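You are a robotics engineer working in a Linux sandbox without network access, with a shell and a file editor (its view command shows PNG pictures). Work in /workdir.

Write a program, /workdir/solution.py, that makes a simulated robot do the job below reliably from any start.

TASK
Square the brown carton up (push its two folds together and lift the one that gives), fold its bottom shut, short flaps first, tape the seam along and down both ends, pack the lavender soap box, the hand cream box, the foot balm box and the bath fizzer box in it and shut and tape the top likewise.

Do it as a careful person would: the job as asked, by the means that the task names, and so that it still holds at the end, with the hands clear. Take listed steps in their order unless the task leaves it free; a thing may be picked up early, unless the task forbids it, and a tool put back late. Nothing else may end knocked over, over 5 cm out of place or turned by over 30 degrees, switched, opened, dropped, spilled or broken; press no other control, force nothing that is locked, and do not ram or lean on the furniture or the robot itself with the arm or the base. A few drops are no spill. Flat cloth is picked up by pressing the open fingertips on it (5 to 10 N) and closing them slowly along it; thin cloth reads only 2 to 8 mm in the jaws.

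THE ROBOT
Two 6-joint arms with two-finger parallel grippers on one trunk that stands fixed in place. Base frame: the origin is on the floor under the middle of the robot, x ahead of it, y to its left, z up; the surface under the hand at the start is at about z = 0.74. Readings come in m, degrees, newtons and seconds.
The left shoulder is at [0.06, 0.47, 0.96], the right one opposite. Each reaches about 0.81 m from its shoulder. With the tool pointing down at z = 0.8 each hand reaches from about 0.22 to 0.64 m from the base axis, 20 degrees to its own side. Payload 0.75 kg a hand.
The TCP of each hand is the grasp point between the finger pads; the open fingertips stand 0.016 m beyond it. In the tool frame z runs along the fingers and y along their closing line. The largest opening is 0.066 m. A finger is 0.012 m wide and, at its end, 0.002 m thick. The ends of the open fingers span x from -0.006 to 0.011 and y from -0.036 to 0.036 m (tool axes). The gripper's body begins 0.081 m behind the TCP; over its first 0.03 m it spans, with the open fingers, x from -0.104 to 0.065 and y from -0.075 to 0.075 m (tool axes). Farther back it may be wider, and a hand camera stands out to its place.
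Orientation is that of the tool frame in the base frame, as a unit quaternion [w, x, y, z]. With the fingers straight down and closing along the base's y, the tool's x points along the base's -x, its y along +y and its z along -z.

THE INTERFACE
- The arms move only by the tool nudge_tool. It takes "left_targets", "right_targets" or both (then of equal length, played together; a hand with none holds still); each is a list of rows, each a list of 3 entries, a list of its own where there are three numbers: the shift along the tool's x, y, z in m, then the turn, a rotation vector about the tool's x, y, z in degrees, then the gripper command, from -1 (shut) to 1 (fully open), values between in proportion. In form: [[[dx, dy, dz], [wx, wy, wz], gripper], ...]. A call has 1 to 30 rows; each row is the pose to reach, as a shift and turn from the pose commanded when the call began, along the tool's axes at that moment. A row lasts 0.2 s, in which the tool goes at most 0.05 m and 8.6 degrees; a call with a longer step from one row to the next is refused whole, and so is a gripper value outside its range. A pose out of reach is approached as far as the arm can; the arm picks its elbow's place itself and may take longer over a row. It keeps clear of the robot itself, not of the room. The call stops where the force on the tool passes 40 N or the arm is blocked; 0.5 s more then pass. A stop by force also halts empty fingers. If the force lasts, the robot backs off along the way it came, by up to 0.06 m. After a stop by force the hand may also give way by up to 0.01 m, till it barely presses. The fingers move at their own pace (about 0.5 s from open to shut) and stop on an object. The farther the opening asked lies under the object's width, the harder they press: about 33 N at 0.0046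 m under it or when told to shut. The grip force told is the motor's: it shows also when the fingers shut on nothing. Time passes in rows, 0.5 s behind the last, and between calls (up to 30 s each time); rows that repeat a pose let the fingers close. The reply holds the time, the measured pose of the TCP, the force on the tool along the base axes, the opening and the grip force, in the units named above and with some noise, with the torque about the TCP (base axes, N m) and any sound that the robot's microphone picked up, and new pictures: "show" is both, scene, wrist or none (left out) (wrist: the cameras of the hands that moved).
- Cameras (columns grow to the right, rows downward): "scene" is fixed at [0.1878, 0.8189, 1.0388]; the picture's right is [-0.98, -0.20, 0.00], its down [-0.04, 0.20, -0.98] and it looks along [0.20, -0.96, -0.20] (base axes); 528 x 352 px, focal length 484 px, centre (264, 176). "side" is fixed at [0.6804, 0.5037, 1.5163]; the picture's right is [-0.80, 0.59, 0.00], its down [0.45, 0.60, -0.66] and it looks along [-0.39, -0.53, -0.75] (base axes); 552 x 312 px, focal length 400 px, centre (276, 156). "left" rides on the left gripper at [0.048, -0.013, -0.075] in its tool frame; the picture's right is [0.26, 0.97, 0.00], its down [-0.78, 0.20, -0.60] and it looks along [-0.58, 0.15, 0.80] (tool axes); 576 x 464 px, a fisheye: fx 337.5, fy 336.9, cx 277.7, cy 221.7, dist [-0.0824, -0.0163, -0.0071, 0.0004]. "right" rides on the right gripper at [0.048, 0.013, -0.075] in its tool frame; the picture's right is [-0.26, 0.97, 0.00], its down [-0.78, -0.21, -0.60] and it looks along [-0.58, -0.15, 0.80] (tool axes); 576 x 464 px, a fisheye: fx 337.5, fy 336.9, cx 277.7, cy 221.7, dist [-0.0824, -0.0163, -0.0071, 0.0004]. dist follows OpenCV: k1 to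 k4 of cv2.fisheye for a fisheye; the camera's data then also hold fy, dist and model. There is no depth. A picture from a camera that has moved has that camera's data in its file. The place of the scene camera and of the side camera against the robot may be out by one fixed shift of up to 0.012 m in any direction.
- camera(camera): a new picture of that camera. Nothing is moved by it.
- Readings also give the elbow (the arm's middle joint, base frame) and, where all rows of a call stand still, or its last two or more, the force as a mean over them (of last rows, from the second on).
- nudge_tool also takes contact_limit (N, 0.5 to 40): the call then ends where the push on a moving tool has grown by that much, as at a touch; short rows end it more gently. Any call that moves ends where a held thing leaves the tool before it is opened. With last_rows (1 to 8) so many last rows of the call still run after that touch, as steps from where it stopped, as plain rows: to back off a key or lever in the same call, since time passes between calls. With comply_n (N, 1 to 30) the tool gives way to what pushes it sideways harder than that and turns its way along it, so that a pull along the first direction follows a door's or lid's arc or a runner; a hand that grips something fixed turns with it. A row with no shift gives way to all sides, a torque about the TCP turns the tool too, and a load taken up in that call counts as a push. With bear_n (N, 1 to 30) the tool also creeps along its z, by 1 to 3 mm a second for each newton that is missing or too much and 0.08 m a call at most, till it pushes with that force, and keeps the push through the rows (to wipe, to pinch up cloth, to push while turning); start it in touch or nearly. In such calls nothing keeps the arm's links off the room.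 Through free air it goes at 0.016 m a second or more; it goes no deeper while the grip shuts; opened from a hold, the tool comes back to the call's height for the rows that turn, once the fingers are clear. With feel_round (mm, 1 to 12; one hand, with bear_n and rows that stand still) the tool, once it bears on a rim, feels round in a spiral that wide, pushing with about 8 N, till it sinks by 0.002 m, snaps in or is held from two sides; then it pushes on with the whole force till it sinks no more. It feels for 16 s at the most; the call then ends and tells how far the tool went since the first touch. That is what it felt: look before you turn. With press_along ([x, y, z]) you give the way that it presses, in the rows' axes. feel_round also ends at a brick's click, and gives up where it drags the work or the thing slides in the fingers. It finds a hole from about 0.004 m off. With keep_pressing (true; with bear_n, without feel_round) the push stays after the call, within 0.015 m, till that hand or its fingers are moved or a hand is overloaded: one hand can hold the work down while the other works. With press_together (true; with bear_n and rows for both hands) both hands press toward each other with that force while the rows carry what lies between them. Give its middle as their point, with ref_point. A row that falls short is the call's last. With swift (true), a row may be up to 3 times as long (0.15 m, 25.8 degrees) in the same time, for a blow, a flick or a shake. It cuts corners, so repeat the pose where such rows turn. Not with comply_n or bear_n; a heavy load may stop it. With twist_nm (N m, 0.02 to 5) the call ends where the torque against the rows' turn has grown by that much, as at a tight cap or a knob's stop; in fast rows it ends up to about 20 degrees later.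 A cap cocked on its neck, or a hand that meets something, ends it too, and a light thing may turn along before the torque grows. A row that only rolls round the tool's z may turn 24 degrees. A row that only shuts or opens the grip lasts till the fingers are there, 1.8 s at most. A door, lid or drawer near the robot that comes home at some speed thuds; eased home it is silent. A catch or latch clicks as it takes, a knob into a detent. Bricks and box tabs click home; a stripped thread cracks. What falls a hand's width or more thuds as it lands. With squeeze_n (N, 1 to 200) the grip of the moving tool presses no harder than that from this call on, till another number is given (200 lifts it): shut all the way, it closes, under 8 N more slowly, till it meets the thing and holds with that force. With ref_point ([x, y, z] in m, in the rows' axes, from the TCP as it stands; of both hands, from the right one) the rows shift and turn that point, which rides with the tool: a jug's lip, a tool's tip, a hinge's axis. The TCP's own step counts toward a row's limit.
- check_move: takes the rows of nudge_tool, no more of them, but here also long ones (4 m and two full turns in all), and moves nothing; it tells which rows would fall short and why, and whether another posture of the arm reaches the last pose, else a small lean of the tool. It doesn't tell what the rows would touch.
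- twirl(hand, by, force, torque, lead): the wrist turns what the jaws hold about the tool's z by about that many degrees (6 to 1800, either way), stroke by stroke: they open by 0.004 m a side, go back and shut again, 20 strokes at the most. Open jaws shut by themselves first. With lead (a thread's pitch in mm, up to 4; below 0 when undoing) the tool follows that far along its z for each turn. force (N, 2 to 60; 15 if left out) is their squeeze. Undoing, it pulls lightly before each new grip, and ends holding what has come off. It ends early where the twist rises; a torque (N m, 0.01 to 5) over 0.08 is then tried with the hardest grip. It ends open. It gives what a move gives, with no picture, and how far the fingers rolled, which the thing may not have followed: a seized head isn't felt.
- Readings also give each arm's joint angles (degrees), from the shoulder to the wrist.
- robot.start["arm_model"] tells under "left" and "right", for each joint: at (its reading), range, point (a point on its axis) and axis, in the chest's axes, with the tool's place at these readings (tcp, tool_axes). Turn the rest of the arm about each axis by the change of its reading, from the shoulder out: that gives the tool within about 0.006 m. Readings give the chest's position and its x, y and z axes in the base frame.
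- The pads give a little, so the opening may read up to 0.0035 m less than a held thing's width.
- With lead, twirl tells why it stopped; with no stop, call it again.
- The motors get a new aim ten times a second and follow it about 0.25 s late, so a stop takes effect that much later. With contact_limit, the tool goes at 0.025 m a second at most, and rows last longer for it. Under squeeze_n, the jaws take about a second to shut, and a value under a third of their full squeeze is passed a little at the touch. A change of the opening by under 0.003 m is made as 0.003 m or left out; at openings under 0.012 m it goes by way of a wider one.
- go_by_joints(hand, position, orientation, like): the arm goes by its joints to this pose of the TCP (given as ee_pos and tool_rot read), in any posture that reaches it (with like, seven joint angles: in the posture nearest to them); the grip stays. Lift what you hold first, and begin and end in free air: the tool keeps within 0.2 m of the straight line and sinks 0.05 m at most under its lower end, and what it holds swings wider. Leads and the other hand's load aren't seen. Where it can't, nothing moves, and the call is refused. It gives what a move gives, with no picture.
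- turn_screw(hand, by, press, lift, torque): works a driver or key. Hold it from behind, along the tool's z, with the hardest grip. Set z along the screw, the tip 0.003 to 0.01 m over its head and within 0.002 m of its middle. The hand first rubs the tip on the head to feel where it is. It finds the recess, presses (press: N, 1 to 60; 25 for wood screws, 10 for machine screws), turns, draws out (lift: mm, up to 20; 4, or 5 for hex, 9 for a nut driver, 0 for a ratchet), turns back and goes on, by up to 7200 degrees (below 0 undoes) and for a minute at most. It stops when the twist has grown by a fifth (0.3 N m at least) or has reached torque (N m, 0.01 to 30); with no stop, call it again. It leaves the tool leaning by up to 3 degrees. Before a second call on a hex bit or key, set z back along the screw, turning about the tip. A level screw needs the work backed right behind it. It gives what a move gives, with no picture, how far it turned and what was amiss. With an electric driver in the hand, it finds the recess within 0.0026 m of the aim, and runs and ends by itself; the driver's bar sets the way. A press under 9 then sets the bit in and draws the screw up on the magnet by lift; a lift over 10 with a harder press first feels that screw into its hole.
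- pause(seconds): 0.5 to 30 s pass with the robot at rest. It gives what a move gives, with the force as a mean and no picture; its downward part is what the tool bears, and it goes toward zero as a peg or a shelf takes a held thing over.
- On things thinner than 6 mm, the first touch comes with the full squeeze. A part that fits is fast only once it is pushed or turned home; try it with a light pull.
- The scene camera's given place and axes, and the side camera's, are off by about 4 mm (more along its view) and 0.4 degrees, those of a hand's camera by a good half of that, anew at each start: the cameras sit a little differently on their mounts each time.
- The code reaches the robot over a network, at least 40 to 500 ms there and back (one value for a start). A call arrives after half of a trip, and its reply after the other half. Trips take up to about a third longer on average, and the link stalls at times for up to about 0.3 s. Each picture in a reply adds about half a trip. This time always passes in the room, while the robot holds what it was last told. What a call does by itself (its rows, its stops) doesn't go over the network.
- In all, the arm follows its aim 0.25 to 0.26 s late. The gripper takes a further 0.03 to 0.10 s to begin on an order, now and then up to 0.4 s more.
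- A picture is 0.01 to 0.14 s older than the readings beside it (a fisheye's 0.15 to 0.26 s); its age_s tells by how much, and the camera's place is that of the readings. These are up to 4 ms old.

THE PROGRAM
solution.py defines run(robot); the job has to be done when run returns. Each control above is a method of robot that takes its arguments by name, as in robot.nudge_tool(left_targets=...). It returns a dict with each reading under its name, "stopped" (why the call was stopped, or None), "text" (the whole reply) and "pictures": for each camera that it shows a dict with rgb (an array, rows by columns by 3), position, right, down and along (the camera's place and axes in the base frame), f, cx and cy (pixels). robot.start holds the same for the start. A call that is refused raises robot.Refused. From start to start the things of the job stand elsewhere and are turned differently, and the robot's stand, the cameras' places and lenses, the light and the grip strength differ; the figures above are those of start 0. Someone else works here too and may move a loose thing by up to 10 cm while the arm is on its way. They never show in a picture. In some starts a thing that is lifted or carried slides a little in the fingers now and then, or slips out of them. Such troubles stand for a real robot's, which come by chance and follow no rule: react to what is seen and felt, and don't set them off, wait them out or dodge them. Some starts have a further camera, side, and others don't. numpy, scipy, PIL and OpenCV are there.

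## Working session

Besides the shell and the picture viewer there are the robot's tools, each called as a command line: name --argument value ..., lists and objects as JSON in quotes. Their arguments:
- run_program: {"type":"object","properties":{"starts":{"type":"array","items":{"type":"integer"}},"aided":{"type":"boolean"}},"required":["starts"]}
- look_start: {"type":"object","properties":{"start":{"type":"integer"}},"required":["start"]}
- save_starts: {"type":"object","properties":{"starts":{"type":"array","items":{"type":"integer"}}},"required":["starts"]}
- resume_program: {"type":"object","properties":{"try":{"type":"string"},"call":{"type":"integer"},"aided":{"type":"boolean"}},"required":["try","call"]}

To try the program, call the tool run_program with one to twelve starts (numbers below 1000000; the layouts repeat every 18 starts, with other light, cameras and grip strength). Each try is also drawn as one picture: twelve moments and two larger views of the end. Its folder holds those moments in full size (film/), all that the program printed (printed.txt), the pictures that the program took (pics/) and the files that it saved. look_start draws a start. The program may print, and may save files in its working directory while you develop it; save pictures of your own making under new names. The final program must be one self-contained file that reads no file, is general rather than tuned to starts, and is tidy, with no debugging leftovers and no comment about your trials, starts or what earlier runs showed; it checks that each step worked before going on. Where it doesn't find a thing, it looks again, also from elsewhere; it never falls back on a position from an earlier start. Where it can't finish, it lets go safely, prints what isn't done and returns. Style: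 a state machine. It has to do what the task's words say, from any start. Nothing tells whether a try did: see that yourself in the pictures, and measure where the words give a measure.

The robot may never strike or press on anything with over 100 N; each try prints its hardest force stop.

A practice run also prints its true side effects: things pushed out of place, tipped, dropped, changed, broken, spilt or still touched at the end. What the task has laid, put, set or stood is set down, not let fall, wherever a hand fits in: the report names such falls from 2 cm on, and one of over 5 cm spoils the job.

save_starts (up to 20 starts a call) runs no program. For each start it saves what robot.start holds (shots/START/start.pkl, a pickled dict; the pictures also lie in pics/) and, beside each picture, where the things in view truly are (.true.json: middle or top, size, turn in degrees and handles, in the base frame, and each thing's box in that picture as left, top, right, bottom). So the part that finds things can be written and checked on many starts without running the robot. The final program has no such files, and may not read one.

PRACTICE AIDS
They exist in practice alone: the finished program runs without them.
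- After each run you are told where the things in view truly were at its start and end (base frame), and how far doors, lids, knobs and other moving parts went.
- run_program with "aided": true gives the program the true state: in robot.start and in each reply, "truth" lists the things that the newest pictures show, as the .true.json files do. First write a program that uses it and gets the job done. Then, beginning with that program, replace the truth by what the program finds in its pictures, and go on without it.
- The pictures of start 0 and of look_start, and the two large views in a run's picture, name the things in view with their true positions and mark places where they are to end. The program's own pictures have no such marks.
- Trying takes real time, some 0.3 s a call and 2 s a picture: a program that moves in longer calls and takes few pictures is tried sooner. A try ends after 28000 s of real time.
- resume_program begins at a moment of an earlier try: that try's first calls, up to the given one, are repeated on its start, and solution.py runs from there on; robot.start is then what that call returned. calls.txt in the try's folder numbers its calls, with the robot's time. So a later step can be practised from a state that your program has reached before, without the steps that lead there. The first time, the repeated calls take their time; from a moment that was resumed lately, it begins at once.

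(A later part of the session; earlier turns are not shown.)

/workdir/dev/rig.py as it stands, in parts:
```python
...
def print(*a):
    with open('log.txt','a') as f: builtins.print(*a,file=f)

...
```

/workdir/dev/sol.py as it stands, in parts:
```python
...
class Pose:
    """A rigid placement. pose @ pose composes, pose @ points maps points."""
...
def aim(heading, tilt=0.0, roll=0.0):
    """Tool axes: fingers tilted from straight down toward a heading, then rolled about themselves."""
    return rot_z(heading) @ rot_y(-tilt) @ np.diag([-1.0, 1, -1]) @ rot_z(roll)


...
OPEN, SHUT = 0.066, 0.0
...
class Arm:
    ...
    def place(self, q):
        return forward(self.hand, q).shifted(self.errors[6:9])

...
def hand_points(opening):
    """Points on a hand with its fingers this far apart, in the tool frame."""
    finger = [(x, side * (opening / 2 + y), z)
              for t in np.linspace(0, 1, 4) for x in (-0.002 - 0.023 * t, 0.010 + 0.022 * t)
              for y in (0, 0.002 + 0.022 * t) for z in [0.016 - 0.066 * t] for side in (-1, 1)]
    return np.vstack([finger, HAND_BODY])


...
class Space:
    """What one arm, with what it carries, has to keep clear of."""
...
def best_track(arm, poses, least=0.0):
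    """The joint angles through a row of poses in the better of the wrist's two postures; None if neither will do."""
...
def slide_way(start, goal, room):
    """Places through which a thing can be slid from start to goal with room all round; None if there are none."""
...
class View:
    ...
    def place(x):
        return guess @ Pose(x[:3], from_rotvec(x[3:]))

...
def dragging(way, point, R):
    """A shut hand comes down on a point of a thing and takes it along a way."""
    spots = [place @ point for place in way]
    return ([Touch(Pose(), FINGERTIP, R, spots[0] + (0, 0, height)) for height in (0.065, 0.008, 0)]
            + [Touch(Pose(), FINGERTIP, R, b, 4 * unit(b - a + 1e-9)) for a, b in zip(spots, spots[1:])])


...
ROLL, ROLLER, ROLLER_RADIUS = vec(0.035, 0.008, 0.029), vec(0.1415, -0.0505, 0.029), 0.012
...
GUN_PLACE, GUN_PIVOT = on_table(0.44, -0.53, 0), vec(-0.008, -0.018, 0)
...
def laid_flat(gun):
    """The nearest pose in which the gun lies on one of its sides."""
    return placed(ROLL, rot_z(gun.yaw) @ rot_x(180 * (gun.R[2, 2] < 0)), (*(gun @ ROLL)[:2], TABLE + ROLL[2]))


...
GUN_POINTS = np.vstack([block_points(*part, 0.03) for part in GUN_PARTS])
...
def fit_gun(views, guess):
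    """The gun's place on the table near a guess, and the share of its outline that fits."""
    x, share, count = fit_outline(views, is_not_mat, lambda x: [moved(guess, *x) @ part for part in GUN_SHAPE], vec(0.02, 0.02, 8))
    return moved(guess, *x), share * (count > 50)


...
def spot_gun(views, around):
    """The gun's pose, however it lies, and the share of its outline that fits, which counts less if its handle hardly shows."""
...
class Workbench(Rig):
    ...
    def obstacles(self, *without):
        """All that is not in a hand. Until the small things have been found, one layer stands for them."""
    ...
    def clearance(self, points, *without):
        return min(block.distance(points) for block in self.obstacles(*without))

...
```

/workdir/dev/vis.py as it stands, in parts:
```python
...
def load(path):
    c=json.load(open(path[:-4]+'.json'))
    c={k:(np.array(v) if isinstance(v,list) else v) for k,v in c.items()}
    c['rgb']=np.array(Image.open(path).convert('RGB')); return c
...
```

```bash
cd /workdir; sed -n 1,323p src/70_bench.py
```

```text
# ----------------------------------------------------------- the workbench

PARKED = {"left": Pose((0.30, 0.42, 1.06), aim(0)), "right": Pose((0.30, -0.45, 1.06), aim(0))}
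LOW_THINGS = Block(Pose(), (-1, -2, 0), (2, 2, TABLE + 0.06))


class Workbench(Rig):
    """The arms with what is known of the things on the table, and the ways to find, reach and shift these."""

    def __init__(self, robot):
        super().__init__(robot)
        self.table, self.flat, self.carton, self.tray, self.gun = LOW_THINGS, None, None, None, None
        self.boxes, self.views, self.sightings = {}, [], []
        self.tray_home = self.gun_home = None

    # Keeping clear.

    def obstacles(self, *without):
        """All that is not in a hand. Until the small things have been found, one layer stands for them."""
        if self.gun is None:
            return [STAND, self.table, LOW_THINGS]
        things = {name: [Block(place, *box_block(BOXES[name]))] for name, place in self.boxes.items()}
        things["tray"] = [Block(self.tray, *TRAY_BLOCK)]
        things["tape gun"] = [Block(self.gun, *part) for part in GUN_PARTS]
        things["carton"] = self.carton.blocks() if self.carton else [Block(self.flat, *FLAT_BLOCK)]
        without += (self.left.holds, self.right.holds)
        return [STAND, self.table] + [block for name, blocks in things.items() if name not in without for block in blocks]

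    def clearance(self, points, *without):
        return min(block.distance(points) for block in self.obstacles(*without))

    def ease(self, plan, *without, besides=()):
        """How comfortably a plan can be carried out: 1 is ample, 0 is not at all."""
        tracks = []
        for hand, _, poses in plan:
            tracks.append(best_track(self.arms[hand], poses))
            if tracks[-1] is None:
                return 0.0
        blocks, least = self.obstacles(*without) + list(besides), min(1.0, *map(comfort, tracks))
        for (hand, points, _), track in zip(plan, tracks):
            for q in track:
                least = min(least, Space(self.arms[hand], blocks, points).room(q) / 0.015)
                if least <= 0:
                    return 0.0
        return least

    def space(self, hand):
        arm = self.arms[hand]
        return Space(arm, [TABLE_TOP] + self.obstacles(), np.vstack([hand_points(arm.opening), arm.load]), self.arms[OTHER[hand]])

    def travel(self, hand, goal, alone=True):
        """Bring an arm round all obstacles into a posture. Where it works alone, an idle other arm makes way if it has to."""
        other, stopped = self.arms[OTHER[hand]], None
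        for _ in range(3):
            self.anchor(hand)
            space = self.space(hand)
            route = space.route(goal)
            idle = alone and not other.holds and other.target.gap(PARKED[other.hand])[0] > 0.02
            if idle and (stopped or not route or space.crowded(goal)):
                self.go(other.hand, [PARKED[other.hand]], alone=False)
                route = self.space(hand).route(goal)
            expect(route, f"the {hand} hand finds no way to {np.round(self.arms[hand].place(goal).p, 3)}")
            stopped = self.swing(hand, route)
            if stopped != FELL_SHORT:
                break
        expect(not stopped, f"the {hand} hand was stopped on its way: {stopped}")

    def go(self, hand, poses, opening=None, alone=True):
        """Bring a hand to the first of these poses, in a posture that reaches the others too."""
        track = best_track(self.arms[hand], poses, -0.5)
        expect(track, f"the {hand} hand cannot reach {np.round(poses[0].p, 3)}")
        if opening is not None and opening != self.arms[hand].opening:
            self.grip(hand, opening, 2)
        self.travel(hand, track[0], alone)

    def take_up(self, plan, openings):
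        """Bring the hands to where a plan begins, in the other order if the first bars the way."""
        starts = [(hand, poses, opening) for (hand, _, poses), opening in zip(plan, openings)]
        self.go(*starts[0])
        for second in starts[1:]:
            try:
                self.go(*second, alone=False)
            except Trouble:
                self.park(starts[0][0])
                self.go(*second)
                self.go(*starts[0], alone=False)

    def park(self, hand):
        self.go(hand, [PARKED[hand]])

    def rise(self, *hands, height=0.06):
        """Stop pressing and go straight up."""
        self.move(**{hand: [self.arms[hand].pose, self.arms[hand].pose.shifted(0, 0, height)] for hand in hands}, speed=0.08)

    def work(self, touch, frame, *stages, **options):
        """Take both hands through some stages of a piece of work."""
        stopped = self.lead(*both(touch, frame, *stages), **options)
        if stopped and "left the tool" in stopped:
            stopped = self.lead(*both(touch, frame, stages[-1]), **options)
        expect(not stopped or "left the tool" in stopped, f"the hands were stopped: {stopped}")

    # Finding things.

    def inspect(self, hand, points, count=1):
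        """Pictures of some points from different sides, taken with little travel."""
        arm, views = self.arms[hand], []
        if arm.opening != OPEN:
            self.grip(hand, OPEN, 2)
        postures = viewing_postures(self.space(hand), points, (0.26, 0.39), 30, 0.75)
        while postures and len(views) < count:
            self.travel(hand, min(postures, key=lambda q: np.abs(q - arm.q).max()))
            views.append(self.look(hand))
            postures = [q for q in postures if np.linalg.norm(arm.place(q).p - arm.target.p) > 0.1]
        return views

    def sight(self, hand, name, count):
        """Look at the flat carton or the tray from several postures. Returns how many of the looks told its place."""
        shape, sight = {"flat": (flat_edges()[0][::6], sight_flat), "tray": (TRAY_SHAPE, sight_tray)}[name]
        place, found = getattr(self, name), 0
        self.grip(hand, OPEN, 1)
        space = self.space(hand)
        for q in telling_tour(space, viewing_postures(space, place @ shape, (0.21, 0.35), 70), count + 4):
            self.travel(hand, q)
            view = self.look(hand)
            self.views.append(view)
            camera = sight(view, place)
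            if camera is not None:
                self.sightings.append(Sighting(hand, view.joints, view.mount, camera, name))
                found += 1
            if found == count:
                break
        self.park(hand)
        return found

    def forget(self, name):
        """The flat carton or the tray no longer lies where it was sighted."""
        self.sightings = [s._replace(place=f"{name} until {len(self.sightings)}") if s.place == name else s
                          for s in self.sightings]

    def learn(self):
        """Work out the arms' errors, and where the flat carton and the tray lie, from all sightings so far."""
        self.sightings, (errors, places, _) = explain(self.sightings)
        for hand, arm in self.arms.items():
            arm.q = arm.q + errors[hand][:6] - arm.errors[:6]
            arm.errors = errors[hand]
        for view in self.views:
            view.pose = true_camera(view.hand, view.joints, view.mount, errors[view.hand])
        self.flat, self.tray = places.get("flat", self.flat), places.get("tray", self.tray)

    def find_tray(self, views):
        guess = max((spot_tray(view, self.tray.p, 0.3) for view in views), key=lambda found: found[1])[0]
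        guess = moved(guess, 0, 0, 180 * (abs(wrap(guess.yaw - self.tray.yaw)) > 90))
        x, share, _ = fit_outline(views, is_not_mat, lambda x: [moved(guess, *x) @ TRAY_SHAPE], vec(0.02, 0.02, 6), crisp=False)
        expect(share > 0.4, "the tray does not show")
        self.shift_tray(moved(guess, *x))

    def shift_tray(self, place):
        self.boxes = {name: place @ self.tray.inv() @ box for name, box in self.boxes.items()}
        self.tray = place

    def find_boxes(self, views, names):
        """Find these boxes on the tray or round it, with more pictures if need be."""
        for name in reversed(names):
            expected, others = self.boxes.get(name), {other: place for other, place in self.boxes.items() if other != name}
            for reach in (0.17, 0.17, 0.3, 0.4):
                views = views or self.inspect("left", self.tray @ TRAY_SHAPE, 3)
                place, score = find_box(views, BOXES[name], self.tray.p, reach, self.table, others, expected)
                if is_sure(place, score, expected, 0.015):
                    break
                expected, others, views = place, {}, []
            else:
                raise Trouble(f"the {name} does not show")
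            self.boxes[name] = place

    def find_tray_and_boxes(self):
        views = self.inspect("left", self.tray @ TRAY_SHAPE, 3)
        self.find_tray(views)
        self.find_boxes(views, [name for name in BOXES if name in self.boxes])

    def find_gun(self, views):
        """Find the tape gun, however it lies, in these pictures or with more."""
        place = around = self.gun or GUN_PLACE
        marks = np.vstack([GUN_SHAPE[0], GUN_SHAPE[1][::6]])
        for shift in ((0, 0), (0.05, 0.17), (0, -0.17), (-0.12, 0), (0.05, 0.3), (0, 0)):
            if len(views) < 7:
                views = views + self.inspect("right", place @ marks, 3)
            found, share = spot_gun(views, around.p)
            if share > 0.5:
                flat = abs(found.R[2, 2]) > 0.97 and (found @ ROLL)[2] < TABLE + 0.04
                self.gun = fit_gun(views, laid_flat(found))[0] if flat else found
                return
            views, place = views[-3:], found if share > 0.2 else moved(around, *shift, 0)
        raise Trouble("the tape gun does not show")

    def find_carton(self, skew=3.0, guesses=()):
        """Measure the opened carton with two pictures, from the hands that are free. Returns the pictures.

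        Shut and bottom up, it has the outline that it has upright and open; then the tape tells which it is."""
        hands = [hand for hand in HANDS if not self.arms[hand].holds]
        for enough in (0.55, 0.45, 0.38):
            views = [view for hand in hands for view in self.inspect(hand, self.carton.points(), 2 // len(hands))]
            expect(views, "there is no view of the carton")
            fits = [guess.search(views, skew)[:2] for guess in (self.carton, *guesses)]
            if len({carton.depth for carton, _ in fits}) > 1:
                fits = [(carton, share) for carton, share in fits
                        if not carton.stands() or (carton.depth == ON_FLAPS) == shows_tape(views, standing(carton.rim, ON_FLAPS))]
            carton, share = max(fits, key=lambda fit: fit[1], default=(None, 0))
            if share > enough:
                self.carton = carton
                return views
        raise Trouble("the carton does not stand as it should")

    # Shifting things.

    def eased(self, hand, frame, force):
        """The frame of a piece of work, raised so far that a hand pressing down in it does so with no more than this force."""
        arm = self.arms[hand]
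        return frame.shifted(0, 0, -min(arm.lack(force), 0) * np.linalg.inv(arm.stiffness(FINGERTIP))[2, 2])

    def gun_at_hand(self):
        """Whether the tape gun lies roll upward, with room for the hand over its handle."""
        path = [self.gun @ GUN_GRASP.shifted(0, 0, height) for height in (0.15, 0)]
        return (self.gun.R[2, 2] > 0.999 and best_track(self.right, path, -0.5)
                and self.clearance(np.vstack([pose @ hand_points(OPEN) for pose in path]), "tape gun") > 0.003)

    def gun_is_home(self):
        return np.all(np.array(self.gun.gap(self.gun_home or self.gun)) < (0.035, 20))

    def take_gun(self):
        """Take the tape gun by its handle, lightly at first, so that it swivels all the way."""
        for _ in range(3):
            expect(self.gun_at_hand(), "the tape gun cannot be taken as it lies")
            grasp = self.gun @ GUN_GRASP
            self.go("right", [grasp.shifted(0, 0, 0.09), grasp], OPEN)
            place, share = fit_gun([self.look("right")], self.gun)
            if share > 0.4 and place.gap(self.gun)[0] < 0.015:
                break
            self.find_gun([])
        else:
            raise Trouble("the tape gun does not lie where it was seen")
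        self.gun, grasp = place, place @ GUN_GRASP
        self.move(right=[grasp.shifted(0, 0, 0.05), grasp.shifted(0, 0, 0.01)], speed=0.06, opening=0.046)
        self.settle("right")
        self.move(right=grasp, speed=0.025, hold=1)
        self.settle("right", within=0.003)
        self.grip("right", SHUT, 8, squeeze_n=SWIVEL_SQUEEZE)
        expect(abs(self.right.width - HANDLE_WIDTH) < 0.005, "the fingers are not on the gun's handle")
        self.gun_home = self.gun_home or place
        self.right.holds, self.right.load, self.right.source = "tape gun", GUN_LOAD, self.gun_home @ GUN_GRASP
        self.move(right=grasp.shifted(0, 0, 0.15), speed=0.05, hold=2)
        self.grip("right", SHUT, 4, squeeze_n=200)

    def put_back(self, hand):
        """Set what a hand holds down where it belongs."""
        arm = self.arms[hand]
        self.go(hand, [arm.source.shifted(0, 0, 0.17), arm.source])
        self.move(**{hand: arm.source.shifted(0, 0, 0.05)}, speed=0.05)
        self.lead(**{hand: arm.source}, speed=0.025, hold=1, contact_limit=15)
        self.grip(hand, min(arm.width + 0.028, OPEN), 3, squeeze_n=200)
        if arm.holds == "tape gun":
            self.gun = self.gun_home
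        arm.holds, arm.load = None, NO_LOAD
        self.rise(hand, height=0.1)

    def draw_gun(self):
        """With a fingertip on its roll, draw the tape gun into the open; if it stands on its edge, tip it over to where there is room."""
        gun, lean = self.gun, abs(self.gun.R[2, 2])
        top = gun @ ROLL + (0, 0, np.interp(lean, (0, 0.5, 1), (0.054, 0.06, 0.028)))

        def room(shift):
            return self.clearance(gun @ GUN_POINTS + shift, "tape gun")

        if lean < 0.3:
            shift = max((side * gun.R[:, 2] * (1, 1, 0) for side in (-0.07, 0.06)), key=lambda shift: min(room(shift), 0.01))
            way = [Pose(top + shift)]
        else:
            shift = (GUN_PLACE.p - top) * (1, 1, 0)
            shift *= min(0.18 / np.linalg.norm(shift), 1)
            way = slide_way(Pose(top), Pose(top + shift), lambda place: room(place.p - top))
        grips = product([(0, 0, 0)], [aim(*angles) for angles in product((0, 45, -45, 90), (10, 25, 40), (180, 90, -90))])
        expect(way and self.slide([Pose(top)] + way, {"right": grips}, 11, "tape gun"), "the tape gun is out of reach")
        self.gun = gun.shifted(shift)

    def right_gun(self):
        """Turn the tape gun over where it lies. Returns False if it does not lie flat on its roll, or if there is no room."""
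        def ease(option):
            path, place = option
            swept = np.vstack([place @ GUN_POINTS, place @ drum(0, -0.018, 0.09, 0.04, 0.25)])
            return (self.table.depth([place.p]) > 0.05 and self.clearance(swept, "tape gun") > 0.005
                    and self.ease([("right", hand_points(0.046), path)], "tape gun"))

        options = (righting(self.gun, roll, heading, way) for heading in (0, -30, 30, -60, -90) for roll in (0, 180) for way in (1, -1))
        option = self.gun.R[2, 2] < -0.999 and easiest(options, ease)
        if not option:
            return False
        path, place = option
        self.go("right", path, OPEN)
        self.move(right=path[1].shifted(0, 0, 0.04), speed=0.06)
        self.settle("right")
        self.move(right=path[1], speed=0.025, hold=1)
        self.grip("right", SHUT, 8, squeeze_n=SWIVEL_SQUEEZE)
        expect(self.right.has_grip(), "the fingers are not on the gun's handle")
        self.move(right=path[2:-1], speed=0.08, hold=1)
        self.grip("right", OPEN, 3, squeeze_n=200)
        self.rise("right", height=0.06)
        self.gun = place
        return True

    def restore_gun(self):
        """See that the tape gun lies in its place. If it has fallen, bring it there and lay it roll upward."""
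        for _ in range(9):
            self.find_gun([])
            if self.gun_is_home():
                return
            if self.gun_at_hand():
                self.take_gun()
                self.empty_hand("right")
            elif not self.right_gun():
                self.draw_gun()
        raise Trouble("the tape gun is not back in its place")
```

```bash
cd /workdir; sed -n 324,445p src/70_bench.py; grep -n "def slide_way" -A28 src/*.py | cut -d- -f3- | cut -c1-170; ls runs/101_start6/ | head -30
```

```text
    def slide(self, way, grips, force, *without, riders=()):
        """Press on a thing, between the blocks that ride on it, and take it along a way.

        grips: for each hand, points on the thing and tool axes to choose from. Returns False if a hand cannot follow the way."""
        def ease(hand, path):
            room = min([STAND.distance(pose.shifted(0, 0, -0.025) @ HAND_BODY) for pose in path]
                       + [block.distance(path[2] @ hand_points(SHUT)) for block in riders])
            return room > 0 and min(room / 0.015, self.ease([(hand, hand_points(SHUT), path)], *without))

        paths = {hand: easiest((dragging(way, point, R) for point, R in choices), lambda path: ease(hand, path))
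                 for hand, choices in grips.items()}
        if not all(paths.values()):
            return False
        self.take_up([(hand, None, path) for hand, path in paths.items()], (SHUT, SHUT))
        self.move(**{hand: path[1] for hand, path in paths.items()}, speed=0.06)
        self.settle(*paths)
        presses = dict.fromkeys(paths, 6.0)
        for _ in range(3):
            self.move(**{hand: path[2].amended(press=presses[hand]) for hand, path in paths.items()}, speed=0.025, hold=2)
            expect(all(self.arms[hand].miss(path[2])[2] < 0.012 for hand, path in paths.items()), "a fingertip is held up")
            lacks = {hand: self.arms[hand].lack(force) for hand in paths}
            presses = {hand: np.clip(presses[hand] + lacks[hand], -4, 16) for hand in paths}
            if max(map(abs, lacks.values())) < 2.5:
                break
        paths = {hand: [touch.amended(press=presses[hand]) for touch in path[2:]] for hand, path in paths.items()}
        self.move(**paths, speed=0.06, turn=20, hold=1)
        leads = {hand: np.zeros(3) for hand in paths}
        for _ in range(3):
            misses = {hand: self.arms[hand].miss(path[-1]) * (1, 1, 0) for hand, path in paths.items()}
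            if max(map(np.linalg.norm, misses.values())) < 0.008:
                break
            leads = {hand: np.clip(leads[hand] - misses[hand], -0.03, 0.03) for hand in paths}
            if self.lead(**{hand: path[-1].amended(leads[hand]) for hand, path in paths.items()}, speed=0.04, hold=1):
                break
        self.rise(*paths, height=0.07)
        return True

    def slide_tray(self, goal):
        """Slide the tray, with what is on it, by a fingertip near its middle."""
        own = ("tray", *self.boxes)
        way = slide_way(self.tray, goal, lambda place: self.clearance(place @ block_points(*TRAY_BLOCK), *own))
        expect(way, "there is no way to slide the tray")
        boxes = [Block(place, *box_block(BOXES[name])) for name, place in self.boxes.items()]
        spots = sorted(product(np.arange(-0.07, 0.071, 0.005), np.arange(-0.04, 0.041, 0.005), [TRAY_FLOOR]), key=np.linalg.norm)
        spots = [spot for spot in spots if self.table.depth([self.tray @ spot, goal @ spot]) > 0.025]
        fingers = hand_points(SHUT)
        for hand, gap in product(HANDS, (0.011, 0.008, 0.004)):
            axes = [aim(heading, 8, roll) for heading in (SIDE[hand] * 45, SIDE[hand] * 90, 0) for roll in (90, -90, 180)]
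            grips = ((spot, R) for spot in spots for R in axes
                     if all(box.distance(placed(FINGERTIP, R, self.tray @ spot) @ fingers) > gap for box in boxes))
            if self.slide(way, {hand: islice(grips, 60)}, 11, *own, riders=boxes):
                return self.shift_tray(goal)
        raise Trouble("neither hand can slide the tray")

    def pinch(self, hands, flaps, rims, bend=0):
        """Take the carton by a flap, lead it through some rims and let go. Returns False if no hand can."""
        plan = easiest(pinching_plans(self.carton, hands, flaps, rims, bend), lambda plan: self.ease(plan, "carton"))
        if not plan:
            return False
        hand, _, path = plan[0]
        arm = self.arms[hand]
        self.park(OTHER[hand])
        self.go(hand, path, OPEN)
        self.settle(hand, within=0.003)
        self.move(**{hand: path[1]}, speed=0.05)
        self.settle(hand, within=0.003)
        self.grip(hand, SHUT)
        expect(arm.width > 0.0005, "the fingers missed the flap")
        self.move(**{hand: path[2:-1]}, speed=0.07, turn=22, hold=1)
        self.grip(hand, OPEN, 3)
        self.move(**{hand: arm.target @ Pose((0, 0, -0.036))}, speed=0.06)
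        self.carton = self.carton.at(standing(rims[-1], self.carton.depth))
        return True

    def squeeze(self, rims):
        """Take the carton between the hands, lead it through some rims and let go. Returns False if they cannot."""
        plan = carrying_plan(self.carton, rims)
        if min(self.carton.angles[::2]) < -20 or not self.ease(plan, "carton"):
            return False
        self.take_up(plan, (SHUT, OPEN))
        self.settle(*HANDS)
        for part, speed in ((slice(1, 3), 0.03), (slice(3, -1), 0.06), (slice(-1, None), 0.05)):
            self.move(*[poses[part] for _, _, poses in plan], speed=speed, turn=20, hold=1)
        self.carton = self.carton.at(rims[-1])
        return True

    def carton_room(self, rim):
        """How well the carton would stand there: 1 is well on the table and clear of everything."""
        carton = self.carton.at(rim)
        return min((self.table.depth([rim.p]) - 0.04) / 0.015, self.clearance(carton.points(), "carton") / 0.015)

    def carry_carton(self, goal):
        """Take the carton to a place, or as far toward it as one grip reaches. Returns False if it cannot be taken."""
        carton, loaded = self.carton, len(self.boxes) < len(BOXES)
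        way = slide_way(carton.rim, goal, lambda rim: self.clearance(carton.at(rim).points(), "carton"))
        upright = [k for k in range(4) if abs(carton.angles[k]) < 30]
        for count in (10, 8, 6, 4, 2) if way else ():
            lifted = [rim.shifted(0, 0, 0.002 if loaded else 0.008) for rim in [carton.rim] + way[:count]]
            if self.pinch(HANDS, upright, [carton.rim] + lifted + [way[count - 1].shifted(0, 0, -0.001)]):
                return True
        return bool(way) and max(self.carton.angles) > 45 and any(self.squeeze([carton.rim] + way[:count]) for count in (10, 6, 3))

    def place_carton(self, ease, best, turns=range(-20, 21, 5)):
        """Unless ease(carton) is good where it stands, bring the carton to the nearest place to the best one where it is."""
        def worth(rim):
            value = ease(self.carton.at(rim))
            return value > 0 and min(value, self.carton_room(rim))

        self.carton = self.carton.facing(best.yaw)
        if worth(self.carton.rim) > 0.6:
            return
        places = [moved(best, x, y, yaw) for x in np.arange(-0.09, 0.1, 0.01) for y in np.arange(-0.1, 0.1, 0.0125) for yaw in turns]
        goal = easiest((standing(place, self.carton.depth) for place in by_distance(places, best)), worth)
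        expect(goal, "there is no place on the table for the next step")
        for _ in range(4):
            if worth(self.carton.rim) > 0.8 * worth(goal) or not self.carry_carton(goal):
                break
            self.find_carton()
            self.carton = self.carton.facing(best.yaw)
            if worth(self.carton.rim) > 0.3 * worth(goal):
                break
        expect(worth(self.carton.rim) > 0, "the carton could not be brought to its place")
src/25_space.py:161:def slide_way(start, goal, room):
    """Places through which a thing can be slid from start to goal with room all round; None if there are none."""
    least = min(0.012, room(start) - 0.004, room(goal) - 0.004)
    for spread in np.linspace(0, 0.07, 150):
        stops = [start, moved(start.toward(goal, RANDOM.uniform(0, 1) ** 2), *RANDOM.normal(0, spread, 2), 0), goal]
        way = [a.toward(b, t) for a, b in zip(stops, stops[1:]) for t in np.linspace(0, 1, 6)[1:]]
        if all(room(place) > least for place in way):
            return way
    return None
calls.txt
film
film.png
gun_129.pkl
gun_138.pkl
gun_147.pkl
gun_166.pkl
gun_185.pkl
gun_206.pkl
gun_231.pkl
gun_261.pkl
log.txt
pics
printed.txt
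rec.txt
solution.py
v_118_scene.png
v_119_side.png
v_232_scene.png
v_233_side.png
v_250_scene.png
v_251_side.png
```

```bash
cd /workdir; cat dev/lab.py; cat dev/cfg.py
```

```text
"""dev harness: call counting, truth log, snapshots for resume_program"""
import pickle, builtins, os, time
import numpy as np
import sol
from sol import *
from PIL import Image
np.set_printoptions(precision=3,suppress=True,linewidth=170)
def log(*a):
    with open('log.txt','a') as f: builtins.print(*a,file=f)
def say(*a):
    import sys,traceback
    log('>>',*a); e=sys.exc_info()[1]
    if e is not None and not isinstance(e,Trouble): log('BUG',traceback.format_exc())
class Tap:
    def __init__(s,robot):
        s._r=robot; s.start=robot.start; s.Refused=robot.Refused; s.n=0; s.truth={}; s.fresh=set(); s.last=robot.start; s.verbose=True
        s.take(robot.start)
    def take(s,r):
        if r.get('pictures') and 'truth' in r:
            s.truth.update({t['name']:t for t in r['truth']}); s.fresh={t['name'] for t in r['truth']}
        if 'right_ee_pos' in r: s.last=r
    def __getattr__(s,name):
        f=getattr(s._r,name)
        def g(**kw):
            s.n+=1
            try: r=f(**kw)
            except s.Refused as e:
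                log('   REFUSED',s.n,name,e); raise
            s.take(r)
            if name!='camera' and getattr(s,'job',None) and not r.get('stopped'):
                with open('rec.txt','a') as f_:
                    for h,a in s.job.arms.items():
                        old=a.reply; a.reply=r; qr=a.read_joints(); a.reply=old; qs=inverse(h,a.sent,qr)
                        if qs is not None: builtins.print(s.n,int(h=='right'),*np.round(np.r_[qs,qr,r[h+'_ft_force'],r[h+'_ft_torque'],a.drift,a.trim,a.q-a.errors[:6],name=='pause'],3),file=f_)
            if name!='camera':
                extra=[l for l in r['text'].split('\n') if l.strip() and not l.startswith(('time','left_','right_','chest','left joints allow','right joints allow','stops so far'))]
                if extra and s.verbose: log('   !',s.n,' | '.join(extra)[:330])
            return r
        return g
def key(r): return '/workdir/snaps/%.1f_%s.pkl'%(r['time'],'_'.join('%.3f'%x for x in list(r['right_ee_pos'])+list(r['left_ee_pos'])))
def nearest(r):
    import glob
    me=np.r_[r['time']*.002,r['right_ee_pos'],r['left_ee_pos']]
    def d(f):
        v=np.array([float(x) for x in os.path.basename(f)[:-4].split('_')]); v[0]*=.002
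        return round(np.abs(v-me).max()/.0015),-os.path.getmtime(f)
    f=min(glob.glob('/workdir/snaps/*.pkl'),key=d); assert d(f)[0]<3,(f,d(f)); return f
def snap(job,label):
    tap=job.robot; job.wait(0.5); job.robot=None
    for a in job.arms.values(): a.reply={k:v for k,v in a.reply.items() if k not in('pictures','truth')}
    pickle.dump((job,label,tap.n,tap.truth),open(key(tap.last),'wb')); job.robot=tap
    log('SNAP',label,'call',tap.n,'t',tap.last['time'])
def begin(robot):
    tap=Tap(robot); sol.print=say
    if robot.start.get('time',0)>0:
        job,label,tap.n,tr=pickle.load(open(nearest(robot.start),'rb')); tap.truth={**tr,**tap.truth}; job.robot=tap
        for a in job.arms.values(): a.reply=robot.start
        for k,v in dict(heard='',gun_home=None,failures=Counter(),to_do=[SQUARING]*(label in('survey','calibrate','take_stock','clear_tray','align_flat','sight_flat','open_flat','straighten','stand_up'))+[BOTTOM]*(job.carton is None or job.carton.depth==ON_FLAPS and label!='turn_over')+list(job.boxes or [])+[TOP,GUN_BACK,TRAY_BACK]).items(): job.__dict__.setdefault(k,v)
        for a in job.arms.values(): a.__dict__.setdefault('source',(job.gun_home or job.gun)@GUN_GRASP if job.gun else None)
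        for a in job.arms.values(): a.__dict__.setdefault('unsure',False)
        pass
        if label=='pack': label='pick_box'
        if job.gun_home is None: job.gun_home=job.gun
        log('resumed',label,tap.n); tap.job=job; return job,label
    tap.job=Job(tap); return tap.job,None
def st(job,tag=''):
    log('#%d t=%.1f %s'%(job.robot.n,job.robot.last['time'],tag),*['%s e%s %.1f° F%s w%.1f'%(h[0],np.round((a.pose.p-a.target.p)*1e3,1),a.pose.gap(a.target)[1],np.round(a.force,1),a.width*1e3) for h,a in job.arms.items()])
def pic(job,cam,name=None):
    p=job.robot.camera(camera=cam)['pictures'][cam]
    Image.fromarray(p['rgb']).save('v_%03d_%s.png'%(job.robot.n,name or cam)); return p
def carton(job,cams=('side',),tag=''):
    fr=set(); tap=job.robot
    for c in cams: pic(job,c,c+('_'+tag if tag else '')); fr|=tap.fresh
    t=tap.truth; c=t.get('brown carton',{})
    log('   carton#%d'%tap.n,tag,'' if 'brown carton' in fr else 'STALE',c.get('centre'),c.get('yaw'),c.get('tilt'),' '.join('%s=%d'%(''.join(w[0] for w in n.split()[2:]),t[n]['now']) for n in sorted(fr) if 'now' in t[n]))
def keep(view,name):
    Image.fromarray(view.rgb).save('v_%s.png'%name); pickle.dump(view,open('v_%s.pkl'%name,'wb'))
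def true_flat(job):
    i=job.robot.truth['brown carton inside']
    return on_table(*i['top'][:2],i['yaw'])@Pose((0,.045,0))
def steps(job,state,until=None):
    """run the state machine with a snapshot before each state"""
    first=True
    while state is not None and state!=until:
        if not first: snap(job,state)
        first=False; t0=time.process_time()
        state=job.step(state); log('   cpu %.1f'%(time.process_time()-t0))
    if state is not None: snap(job,state)
    return state
def truth_things(job,off=(-.003,-.008,0)):
    t=job.robot.truth; job.things={}
    for a in job.arms.values():
        if not hasattr(a,'load'): a.load=np.zeros((0,3))
    for n,x in t.items():
        if 'size' in x and 'centre' in x and 'brown' not in n:
            fr=Pose(np.array(x['centre'])+off,rot_z(x['yaw'])); h=np.array(x['size'])/2
            if 'leaflet' in n:
                job.things[n]=[Block(fr@Pose((0,-h[1],-h[2]),rot_x(-32)),(-h[0],0,0),(h[0],.2,.32))]
            else: job.things[n]=[Block(fr,-h,h)]
def truth_box(job,off=(-.003,-.008,0),cams=('scene','side'),expect=None):
    """pose of the squared carton from the truth"""
    if expect is not None and type(job.robot._r).__name__=='Fake': return expect
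    seen={}
    for c in cams:
        job.robot.camera(camera=c); seen.update({n:job.robot.truth[n] for n in job.robot.fresh})
    P={n[13:] or 'front wall':np.array(x['centre'])+off for n,x in seen.items() if n.startswith('brown') and 'centre' in x}
    M={'front wall':(0,.0717,0),'back wall':(0,-.0717,0),'left wall':(-.1017,0,0),'right wall':(.1017,0,0)}
    A=[M[n] for n in M if n in P]; B=[P[n] for n in M if n in P]
    for w in ('front','back','left','right'):
        for e,sg in (('top',1),('bottom',-1)):
            n='brown carton %s %s flap'%(w,e)
            if n in seen and 'pivot' in seen[n]:
                m=np.array(M[w+' wall']); A.append(m*(.07/.0717 if w in('front','back') else .1/.1017)+(0,0,sg*(.0505 if w in('front','back') else .047))); B.append(np.array(seen[n]['pivot'])+off)
    A,B=np.array(A),np.array(B); R=Rotation.align_vectors(B-B.mean(0),A-A.mean(0))[0].as_matrix(); box=Pose(B.mean(0)-R@A.mean(0),R)
    log('   box#%d'%job.robot.n,box.p,'yaw %.1f'%box.yaw,'up',box.R[2],'rms %.1f'%(1e3*np.std(box@A-B)),' '.join('%s=%d'%(''.join(w[0] for w in n.split()[2:]),x['now']) for n,x in sorted(seen.items()) if 'now' in x))
    return box
from lab import *
VERBOSE=True
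UNTIL=[]
EACH='run'
def true_rim(J):
    t=J.robot.truth; W=[np.array(t['brown carton'+w]['centre']) for w in ('',' back wall',' left wall',' right wall')]
    yaw=bearing(W[3]-W[2]); yaw+=180*(abs(wrap(yaw-J.carton.rim.yaw))>90)
    return Pose(np.mean(W,0)+(0,0,.0505),rot_z(yaw))
def gun_truth(J):
    t=J.robot.truth.get('tape gun')
    if 'tape gun' not in J.robot.fresh: return ''
    g=J.right.pose@(J.stroke.hold if getattr(J,"stroke",None) else GUN_HOLD).inv(); d=unit(np.array(t['centre'])-t['handles'][0]); m=g.R@unit(vec(.093,.018,0))
    w=np.cross(m,d); R=Rotation.from_rotvec(w).as_matrix()@g.R; U=true_rim(J)
    roller=U.inv()@(t['centre']+R@(ROLLER-(0,0,.029)))
    return 'TRUE %s rot %s th %.1f'%(np.round(1e3*roller),np.round(np.degrees(g.R.T@w)[1:],1),-np.degrees(np.arcsin((U.R.T@d)[1])))
def tape_pics(J):
    U=J.carton.rim
    for k,(hand,pts) in enumerate((('right',block_points((-.105,-.03,-.05),(-.06,.03,0))),('right',block_points((.06,-.03,-.05),(.105,.03,0))))):
        arm=J.arms[hand]; J.grip(hand,OPEN,2); P=viewing_postures(J.space(hand),U@pts,(.16,.3),150,.9)
        sg=-1 if k==0 else 1
        q=max(P,key=lambda q:sg*unit(U.inv()@(arm.place(q)@arm.lens.mount.p)-(sg*.1,0,0))[0]); J.travel(hand,q); v=J.look(hand)
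        grid=np.stack(np.meshgrid(np.arange(-.08,.08,.0005),np.arange(-.07,.21,.0005)),-1); y,s=grid[...,0],grid[...,1]
        G=np.stack([sg*np.where(s<0,.1035,.1035-s),y,np.where(s<0,s+.0035,.0035)],-1)
        im=v.sample(v.rgb,U@G).transpose(1,0,2).copy(); im[:8,::20]=(0,0,255); im[:16,140]=(255,0,0)
        Image.fromarray(np.clip(255*(im/255.)**.75,0,255).astype(np.uint8)).save('t_%03d_%s.png'%(J.robot.n,'far' if k==0 else 'near'))
def hook(J,G):
    def after(r,t,*a,**k):
        pic(J,'scene')
        log('#%d'%J.robot.n,np.round(t.aim*(1e3,1e3,1e3,1,1,1,1,1)).astype(int),'err',np.round(1e3*t.error()).astype(int),'w %.1f'%(1e3*t.arm.width),'G%.0f'%t.arm.reply['right_gripper_force'],'F',np.round(t.rim.R.T@t.arm.force).astype(int),gun_truth(J))
    G['wrap_method'](Stroke,'follow',after)
    G['wrap_method'](Job,'return_gun',lambda *a:(J.park('left'),tape_pics(J)))
    import sol
    mh=sol.measure_hold
    def mh2(v,t):
        r=mh(v,t); Image.fromarray(v.rgb).save('h_%03d.png'%J.robot.n); log('   hold',r and round(min(np.arange(-.005,.025,.0004),key=lambda h:gun_hold(h).gap(r)[1])*1e3,1),'w %.1f'%(1e3*J.right.width)); return r
    sol.measure_hold=mh2
    sure=sol.is_sure
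    def logged(place,score,expected,within):
        r=sure(place,score,expected,within)
        log('   match %.2f'%score,'gap %.0f'%(1e3*place.gap(expected)[0]) if place is not None and expected is not None else '',bool(r)); return r
    sol.is_sure=logged
```

```bash
cd /workdir; ls -t snaps | grep "^209.3" ; cat > tmp/a47.py <<'EOF'
import sys,pickle,glob
sys.path.insert(0,'/workdir/dev')
from lab import *
import sol
f=sorted(glob.glob('/workdir/snaps/209.3_*'))[-1]
J,label,n,tr=pickle.load(open(f,'rb'))
views,around,t,_=pickle.load(open('/workdir/runs/101_start6/gun_261.pkl','rb'))
p,s=spot_gun(views,around); J.gun=fit_gun(views,laid_flat(p))[0]
gun=J.gun; print(gun.p,gun.yaw,J.flat.p,J.flat.yaw)
for k,x in tr.items():
    if 'brown' not in k: print(k,x.get('centre'),x.get('size'),x.get('yaw'))
top = gun @ ROLL + (0, 0, .028)
def room(shift): return J.clearance(gun @ GUN_POINTS + shift, "tape gun")
shift = (GUN_PLACE.p - top) * (1, 1, 0); shift *= min(0.18 / np.linalg.norm(shift), 1)
print([round(room(shift*k),3) for k in np.linspace(0,1,6)])
way = slide_way(Pose(top), Pose(top + shift), lambda place: room(place.p - top)); print(way and [w.p for w in way])
for angles in product((0, 45, -45, 90), (10, 25, 40), (180, 90, -90)):
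    path=dragging([Pose(top)]+way,(0,0,0),aim(*angles))
    tr_=best_track(J.right,path)
    print(angles, tr_ is not None, tr_ and [round(Space(J.right,J.obstacles('tape gun'),hand_points(SHUT)).room(q),3) for q in tr_][:5])
EOF
python3 tmp/a47.py
```

```text
209.3_0.299_-0.450_1.057_0.298_0.411_1.059.pkl
[ 0.595 -0.214  0.798] -60.65849993805523 [ 0.357 -0.141  0.74 ] -119.08735888690455
lavender soap box [0.466, 0.273, 0.759] [0.082, 0.054, 0.03] 172.0
hand cream box [0.449, 0.189, 0.761] [0.115, 0.036, 0.034] 172.0
foot balm box [0.33, 0.296, 0.758] [0.072, 0.044, 0.028] 172.0
bath fizzer box [0.311, 0.213, 0.769] [0.052, 0.052, 0.05] 172.0
grey gift tray [0.393, 0.242, 0.746] [0.29, 0.19, 0.012] 172.0
tape gun [0.528, -0.468, 0.769] [0.307, 0.125, 0.058] -4.0
carton leaflet [0.616, -0.158, 0.873] [0.42, 0.193, 0.265] -82.0
red pajama shorts [0.689, 0.26, 0.773] None None
[np.float64(-0.169), np.float64(-0.144), np.float64(-0.121), np.float64(-0.093), np.float64(-0.049), np.float64(-0.013)]
[array([ 0.598, -0.261,  0.797]), array([ 0.59 , -0.273,  0.797]), array([ 0.583, -0.286,  0.797]), array([ 0.576, -0.299,  0.797]), array([ 0.568, -0.311,  0.797]), array([ 0.557, -0.33 ,  0.797]), array([ 0.547, -0.348,  0.797]), array([ 0.536, -0.367,  0.797]), array([ 0.525, -0.385,  0.797]), array([ 0.514, -0.403,  0.797])]
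(0, 10, 180) False None
(0, 10, 90) True [np.float64(-0.024), np.float64(-0.049), np.float64(-0.053), np.float64(-0.043), np.float64(-0.032)]
(0, 10, -90) True [np.float64(-0.023), np.float64(-0.048), np.float64(-0.052), np.float64(-0.043), np.float64(-0.032)]
(0, 25, 180) True [np.float64(-0.015), np.float64(-0.041), np.float64(-0.044), np.float64(-0.034), np.float64(-0.028)]
(0, 25, 90) True [np.float64(-0.014), np.float64(-0.039), np.float64(-0.043), np.float64(-0.032), np.float64(-0.025)]
(0, 25, -90) True [np.float64(-0.014), np.float64(-0.039), np.float64(-0.043), np.float64(-0.032), np.float64(-0.025)]
(0, 40, 180) True [np.float64(-0.014), np.float64(-0.039), np.float64(-0.043), np.float64(-0.033), np.float64(-0.026)]
(0, 40, 90) True [np.float64(-0.013), np.float64(-0.039), np.float64(-0.042), np.float64(-0.031), np.float64(-0.025)]
(0, 40, -90) True [np.float64(-0.013), np.float64(-0.039), np.float64(-0.042), np.float64(-0.031), np.float64(-0.025)]
(45, 10, 180) True [np.float64(-0.019), np.float64(-0.044), np.float64(-0.048), np.float64(-0.041), np.float64(-0.033)]
(45, 10, 90) True [np.float64(-0.038), np.float64(-0.064), np.float64(-0.067), np.float64(-0.056), np.float64(-0.045)]
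(45, 10, -90) True [np.float64(-0.023), np.float64(-0.049), np.float64(-0.052), np.float64(-0.041), np.float64(-0.032)]
(45, 25, 180) True [np.float64(-0.015), np.float64(-0.041), np.float64(-0.044), np.float64(-0.034), np.float64(-0.027)]
(45, 25, 90) True [np.float64(-0.013), np.float64(-0.038), np.float64(-0.042), np.float64(-0.035), np.float64(-0.028)]
(45, 25, -90) True [np.float64(-0.013), np.float64(-0.038), np.float64(-0.042), np.float64(-0.035), np.float64(-0.028)]
(45, 40, 180) True [np.float64(-0.014), np.float64(-0.039), np.float64(-0.043), np.float64(-0.033), np.float64(-0.026)]
(45, 40, 90) True [np.float64(-0.012), np.float64(-0.038), np.float64(-0.041), np.float64(-0.035), np.float64(-0.028)]
(45, 40, -90) True [np.float64(-0.012), np.float64(-0.038), np.float64(-0.041), np.float64(-0.035), np.float64(-0.028)]
(-45, 10, 180) True [np.float64(-0.028), np.float64(-0.053), np.float64(-0.057), np.float64(-0.05), np.float64(-0.044)]
(-45, 10, 90) True [np.float64(-0.023), np.float64(-0.048), np.float64(-0.052), np.float64(-0.045), np.float64(-0.034)]
(-45, 10, -90) True [np.float64(-0.047), np.float64(-0.072), np.float64(-0.076), np.float64(-0.069), np.float64(-0.063)]
(-45, 25, 180) True [np.float64(-0.014), np.float64(-0.039), np.float64(-0.043), np.float64(-0.036), np.float64(-0.03)]
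(-45, 25, 90) True [np.float64(-0.017), np.float64(-0.042), np.float64(-0.046), np.float64(-0.035), np.float64(-0.028)]
(-45, 25, -90) True [np.float64(-0.03), np.float64(-0.056), np.float64(-0.059), np.float64(-0.053), np.float64(-0.046)]
(-45, 40, 180) True [np.float64(-0.013), np.float64(-0.038), np.float64(-0.042), np.float64(-0.033), np.float64(-0.026)]
(-45, 40, 90) True [np.float64(-0.017), np.float64(-0.042), np.float64(-0.046), np.float64(-0.035), np.float64(-0.028)]
(-45, 40, -90) True [np.float64(-0.017), np.float64(-0.042), np.float64(-0.046), np.float64(-0.039), np.float64(-0.033)]
(90, 10, 180) True [np.float64(-0.039), np.float64(-0.064), np.float64(-0.068), np.float64(-0.06), np.float64(-0.054)]
(90, 10, 90) True [np.float64(-0.063), np.float64(-0.089), np.float64(-0.092), np.float64(-0.086), np.float64(-0.079)]
(90, 10, -90) False None
(90, 25, 180) True [np.float64(-0.043), np.float64(-0.069), np.float64(-0.072), np.float64(-0.066), np.float64(-0.055)]
(90, 25, 90) True [np.float64(-0.07), np.float64(-0.095), np.float64(-0.099), np.float64(-0.089), np.float64(-0.078)]
(90, 25, -90) True [np.float64(-0.034), np.float64(-0.059), np.float64(-0.063), np.float64(-0.056), np.float64(-0.046)]
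(90, 40, 180) True [np.float64(-0.05), np.float64(-0.076), np.float64(-0.079), np.float64(-0.067), np.float64(-0.058)]
(90, 40, 90) True [np.float64(-0.073), np.float64(-0.099), np.float64(-0.102), np.float64(-0.093), np.float64(-0.086)]
(90, 40, -90) True [np.float64(-0.041), np.float64(-0.066), np.float64(-0.07), np.float64(-0.059), np.float64(-0.048)]
```

```bash
cd /workdir; cat src/60_carton.py; sed -n '/def draw_back/,$p' src/80_job.py
```

```text
# ------------------------------------------------------ the squared carton
# Its frame, the rim, lies in the middle of the opening that is worked on: z points out of it, x along the length.
# Flaps 0 and 2 are the long ones, at +y and -y; 1 and 3 the short ones, at -x and +x. Their angles grow inward.

BODY, FLOOR = vec(0.1035, 0.0735, 0.101), -0.0955
ON_FLAPS, ON_BOTTOM = 0.1715, 0.1045  # from the rim to the carton's other end


class Carton:
    def __init__(self, rim, depth, angles=(0, 0, 0, 0), skew=0.0):
        self.rim, self.depth, self.angles, self.skew = rim, depth, np.array(angles, float), skew

    def at(self, rim):
        return Carton(rim, self.depth, self.angles)

    def facing(self, yaw):
        """The same carton, its frame turned half round if that is nearer to a yaw."""
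        if abs(wrap(self.rim.yaw - yaw)) <= 90:
            return self
        return Carton(self.rim @ Pose(R=rot_z(180)), self.depth, np.roll(self.angles, 2))

    def stands(self):
        return self.rim.R[2, 2] > 0.5

    def skewed(self, skew):
        """The lying carton with its walls at another angle."""
        return Carton(self.rim @ lying(self.skew).inv() @ lying(skew), self.depth, skew=skew)

    def turnings(self):
        """How the carton with its taped bottom up may stand once it has been turned over, or part of the way."""
        return [Carton(standing(self.rim, ON_BOTTOM), ON_BOTTOM)] + [Carton(flipped(self, a, 0), ON_FLAPS, [90] * 4) for a in (90, 0)]

    def mishaps(self, taped):
        """The other ways in which the carton may stand after a step that was left unfinished."""
        if taped and self.depth == ON_FLAPS:
            return self.at(flipped(self, 0 if self.stands() else -90, 0)).turnings()
        if not self.stands():
            return [self.skewed(skew) for skew in (0, 28, 57)] + [Carton(standing(self.rim, ON_FLAPS), ON_FLAPS)]
        return [Carton(self.rim, self.depth, (long, short) * 2) for long, short in ((-70, 0), (0, 0), (-60, 80), (0, 80), (45, 90), (90, 90))]

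    def hinge(self, k):
        """A flap's frame in the rim's: x along its hinge, z toward its edge, y out of its outer face."""
        return Pose(R=rot_z(90 * k)) @ Pose((0, LENGTH / 2, -BOARD) if k % 2 else (0, WIDTH / 2, 0), rot_x(self.angles[k]))

    def pieces(self):
        """The long walls, the end walls and the flaps, each as a frame in the rim's and two corners."""
        return ([(Pose(), (-LENGTH / 2, -BODY[1], -self.depth), (LENGTH / 2, BODY[1], 0)),
                 (Pose(), (-BODY[0], -WIDTH / 2, BOARD - self.depth), (BODY[0], WIDTH / 2, -BOARD))]
                + [(self.hinge(k), (-half, 0, 0), (half, BOARD, FLAP)) for k, half in enumerate((0.097, 0.067) * 2)])

    def parts(self):
        c, s = cos_sin(self.skew)
        sheared = self.rim @ Pose((0, (c - 1) * BODY[1], 0), np.array([[1, s, 0], [0, c, 0], [0, 0, 1]]))
        return [sheared @ (frame @ corners_of(low, high)) for frame, low, high in self.pieces()]

    def points(self):
        return self.rim @ np.vstack([frame @ block_points(low, high, 0.04) for frame, low, high in self.pieces()])

    def blocks(self):
        return [Block(self.rim @ frame, low, high) for frame, low, high in self.pieces()]

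    def fit(self, views, skew=3.0):
        """The carton near this one that best fits the views, the share of its outline that does, and that outline's length."""
        def varied(x):
            return Carton(moved(self.rim, *x[:3]), self.depth, np.minimum(self.angles + x[4:], (91, 170) * 2), self.skew + x[3])

        spread = vec(0.015, 0.015, 6, skew, 10, 10, 10, 10)
        x, share, count = fit_outline(views, is_card, lambda x: varied(x).parts(), spread)
        return varied(x), share - 0.08 * np.maximum(np.abs(x / spread)[3:] - 2, 0).sum(), count

    def search(self, views, skew=3.0):
        """Like fit, for a carton that may stand anywhere near by: tried where it would show all over as card."""
        middle = self.rim @ vec(0, 0, -self.depth / 2)
        points = 0.95 * (self.points() - middle)
        shifts = np.array(list(product(np.arange(-0.156, 0.16, 0.012), np.arange(-0.156, 0.16, 0.012), [0])))
        images = [cv2.blur(view.evidence(is_card), (7, 7)) for view in views]
        places = []
        for turn in range(-90, 90, 10):
            grid = middle + shifts[:, None] + points @ rot_z(turn).T
            scores = sum(view.sample(image, grid) for view, image in zip(views, images)).mean(1)
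            places.append((scores.max(), Pose(middle + shifts[scores.argmax()], rot_z(turn)) @ Pose(-middle) @ self.rim))
        places.sort(key=lambda place: -place[0])
        fits = [Carton(rim, self.depth, self.angles, self.skew).fit(views, skew) for rim in [self.rim] + [rim for _, rim in places[:3]]]
        return max(fits, key=lambda fit: fit[1])

    def pinch(self, k, lean, roll, bend):
        """The tool pose, in the rim's frame, that holds a flap by its edge and bends it a little."""
        return self.hinge(k) @ Pose(R=rot_x(bend)) @ Pose((0, BOARD / 2, FLAP - 0.011), aim(0, lean, roll))


def shows_tape(views, rim):
    """Whether a band runs along the seam that is yellower than the card on both its sides, or that glares."""
    for view, middle in product(views, np.arange(-0.018, 0.019, 0.003)):
        grid = rim @ np.array([[(x, middle + y, BOARD) for x in np.linspace(-0.085, 0.085, 30)] for y in (-0.035, -0.015, 0.015, 0.035)])
        red, _, blue = view.sample(view.colours(), grid).transpose(2, 0, 1)
        a, b, c, d = (red - blue) / (red + blue + 20)
        contrast = np.sqrt(np.maximum((b - a) * (c - d), 0)) - 2 * np.abs(a - d)
        if np.percentile(contrast * view.shows(view.project(grid)).all(0), 75) > 0.04:
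            return True
    return False


def lying(skew):
    """The bottom's rim in the frame of the flat carton, when that has been opened to within so much of square."""
    return Pose((BODY[1] * cos_sin(skew)[1], -BODY[2] / 2, BODY[1]), rot_x(90))


def half_open(flat):
    """The carton as it springs back after its walls have been lifted upright once."""
    return Carton(flat @ lying(57), ON_FLAPS, skew=57)


def standing(place, depth):
    """The rim of a carton that stands at a place on the table."""
    return Pose((*place.p[:2], TABLE + depth), rot_z(place.yaw))


def tumbled(carton, axle, R, lift):
    """The rim of a carton that is turned about a point of its own, which stays over its place, just off the table."""
    rim = placed(axle, R, carton.rim @ axle)
    return rim.shifted(0, 0, TABLE + lift - np.vstack(carton.at(rim).parts())[:, 2].min())
    def draw_back(self):
        """Let go of the carton, get the hands into free air and empty them."""
        with suppress(Trouble):
            self.end_stroke()
        for hand, arm in self.arms.items():
            if arm.holds == "flaps":
                arm.holds = None
            if not arm.holds and arm.opening < 0.04 and arm.width > 0.001:
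                self.grip(hand, 0.05, 3, squeeze_n=200)
            with suppress(Trouble):
                self.move(**{hand: [arm.pose, arm.pose @ Pose((0, 0, 0 if arm.holds else -0.02))]}, speed=0.06)
            with suppress(Trouble):
                self.rise(hand, height=np.clip(1.0 - arm.pose.p[2], 0.02, 0.1))
        for hand, arm in self.arms.items():
            if arm.holds:
                self.empty_hand(hand)
        return "look_again"

    def look_again(self):
        """See how the carton stands now and go on from there."""
        if self.tray_home is None:
            return "survey"
        if SQUARING in self.to_do:
            self.carton = self.carton or half_open(self.flat)
            self.forget("flat")
            self.park("left")
            if self.sight("right", "flat", 2):
                self.carton = None
                self.learn()
                self.find_tray_and_boxes()
                return "align_flat" if self.tray.gap(self.tray_home)[0] > 0.04 else "clear_tray"
        self.find_carton(12 if SQUARING in self.to_do else 3, self.carton.mishaps(BOTTOM not in self.to_do))
        if not self.gun_is_home():
            self.restore_gun()
        carton, long_flaps = self.carton, self.carton.angles[::2]
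        if carton.depth == ON_FLAPS and BOTTOM not in self.to_do:
            return "turn_over"
        if not carton.stands():
            return "straighten" if abs(carton.skew) > 9 else "stand_up"
        if carton.depth == ON_BOTTOM and self.boxes:
            self.find_tray_and_boxes()
            return "pick_box" if max(long_flaps) < -60 else "spread_flaps"
        if TOP in self.to_do:
            return "fold_long_flaps" if self.creased == carton.depth else "fold_short_flaps"
        return "clear_carton"

    def give_up(self):
        """Leave things as safe and tidy as can be, and tell what is not done."""
        tidying = (self.check_gun, self.return_tray) if self.tray_home else ()
        for state in (self.draw_back, *tidying, self.finish):
            with suppress(Exception):
                state()
        print("Not done:", "; ".join(f"packing the {part}" if part in BOXES else part for part in self.to_do) or "taking the hands clear")
        return None


def run(robot):
    job, state = Job(robot), "survey"
    while state:
        state = job.step(state)
```

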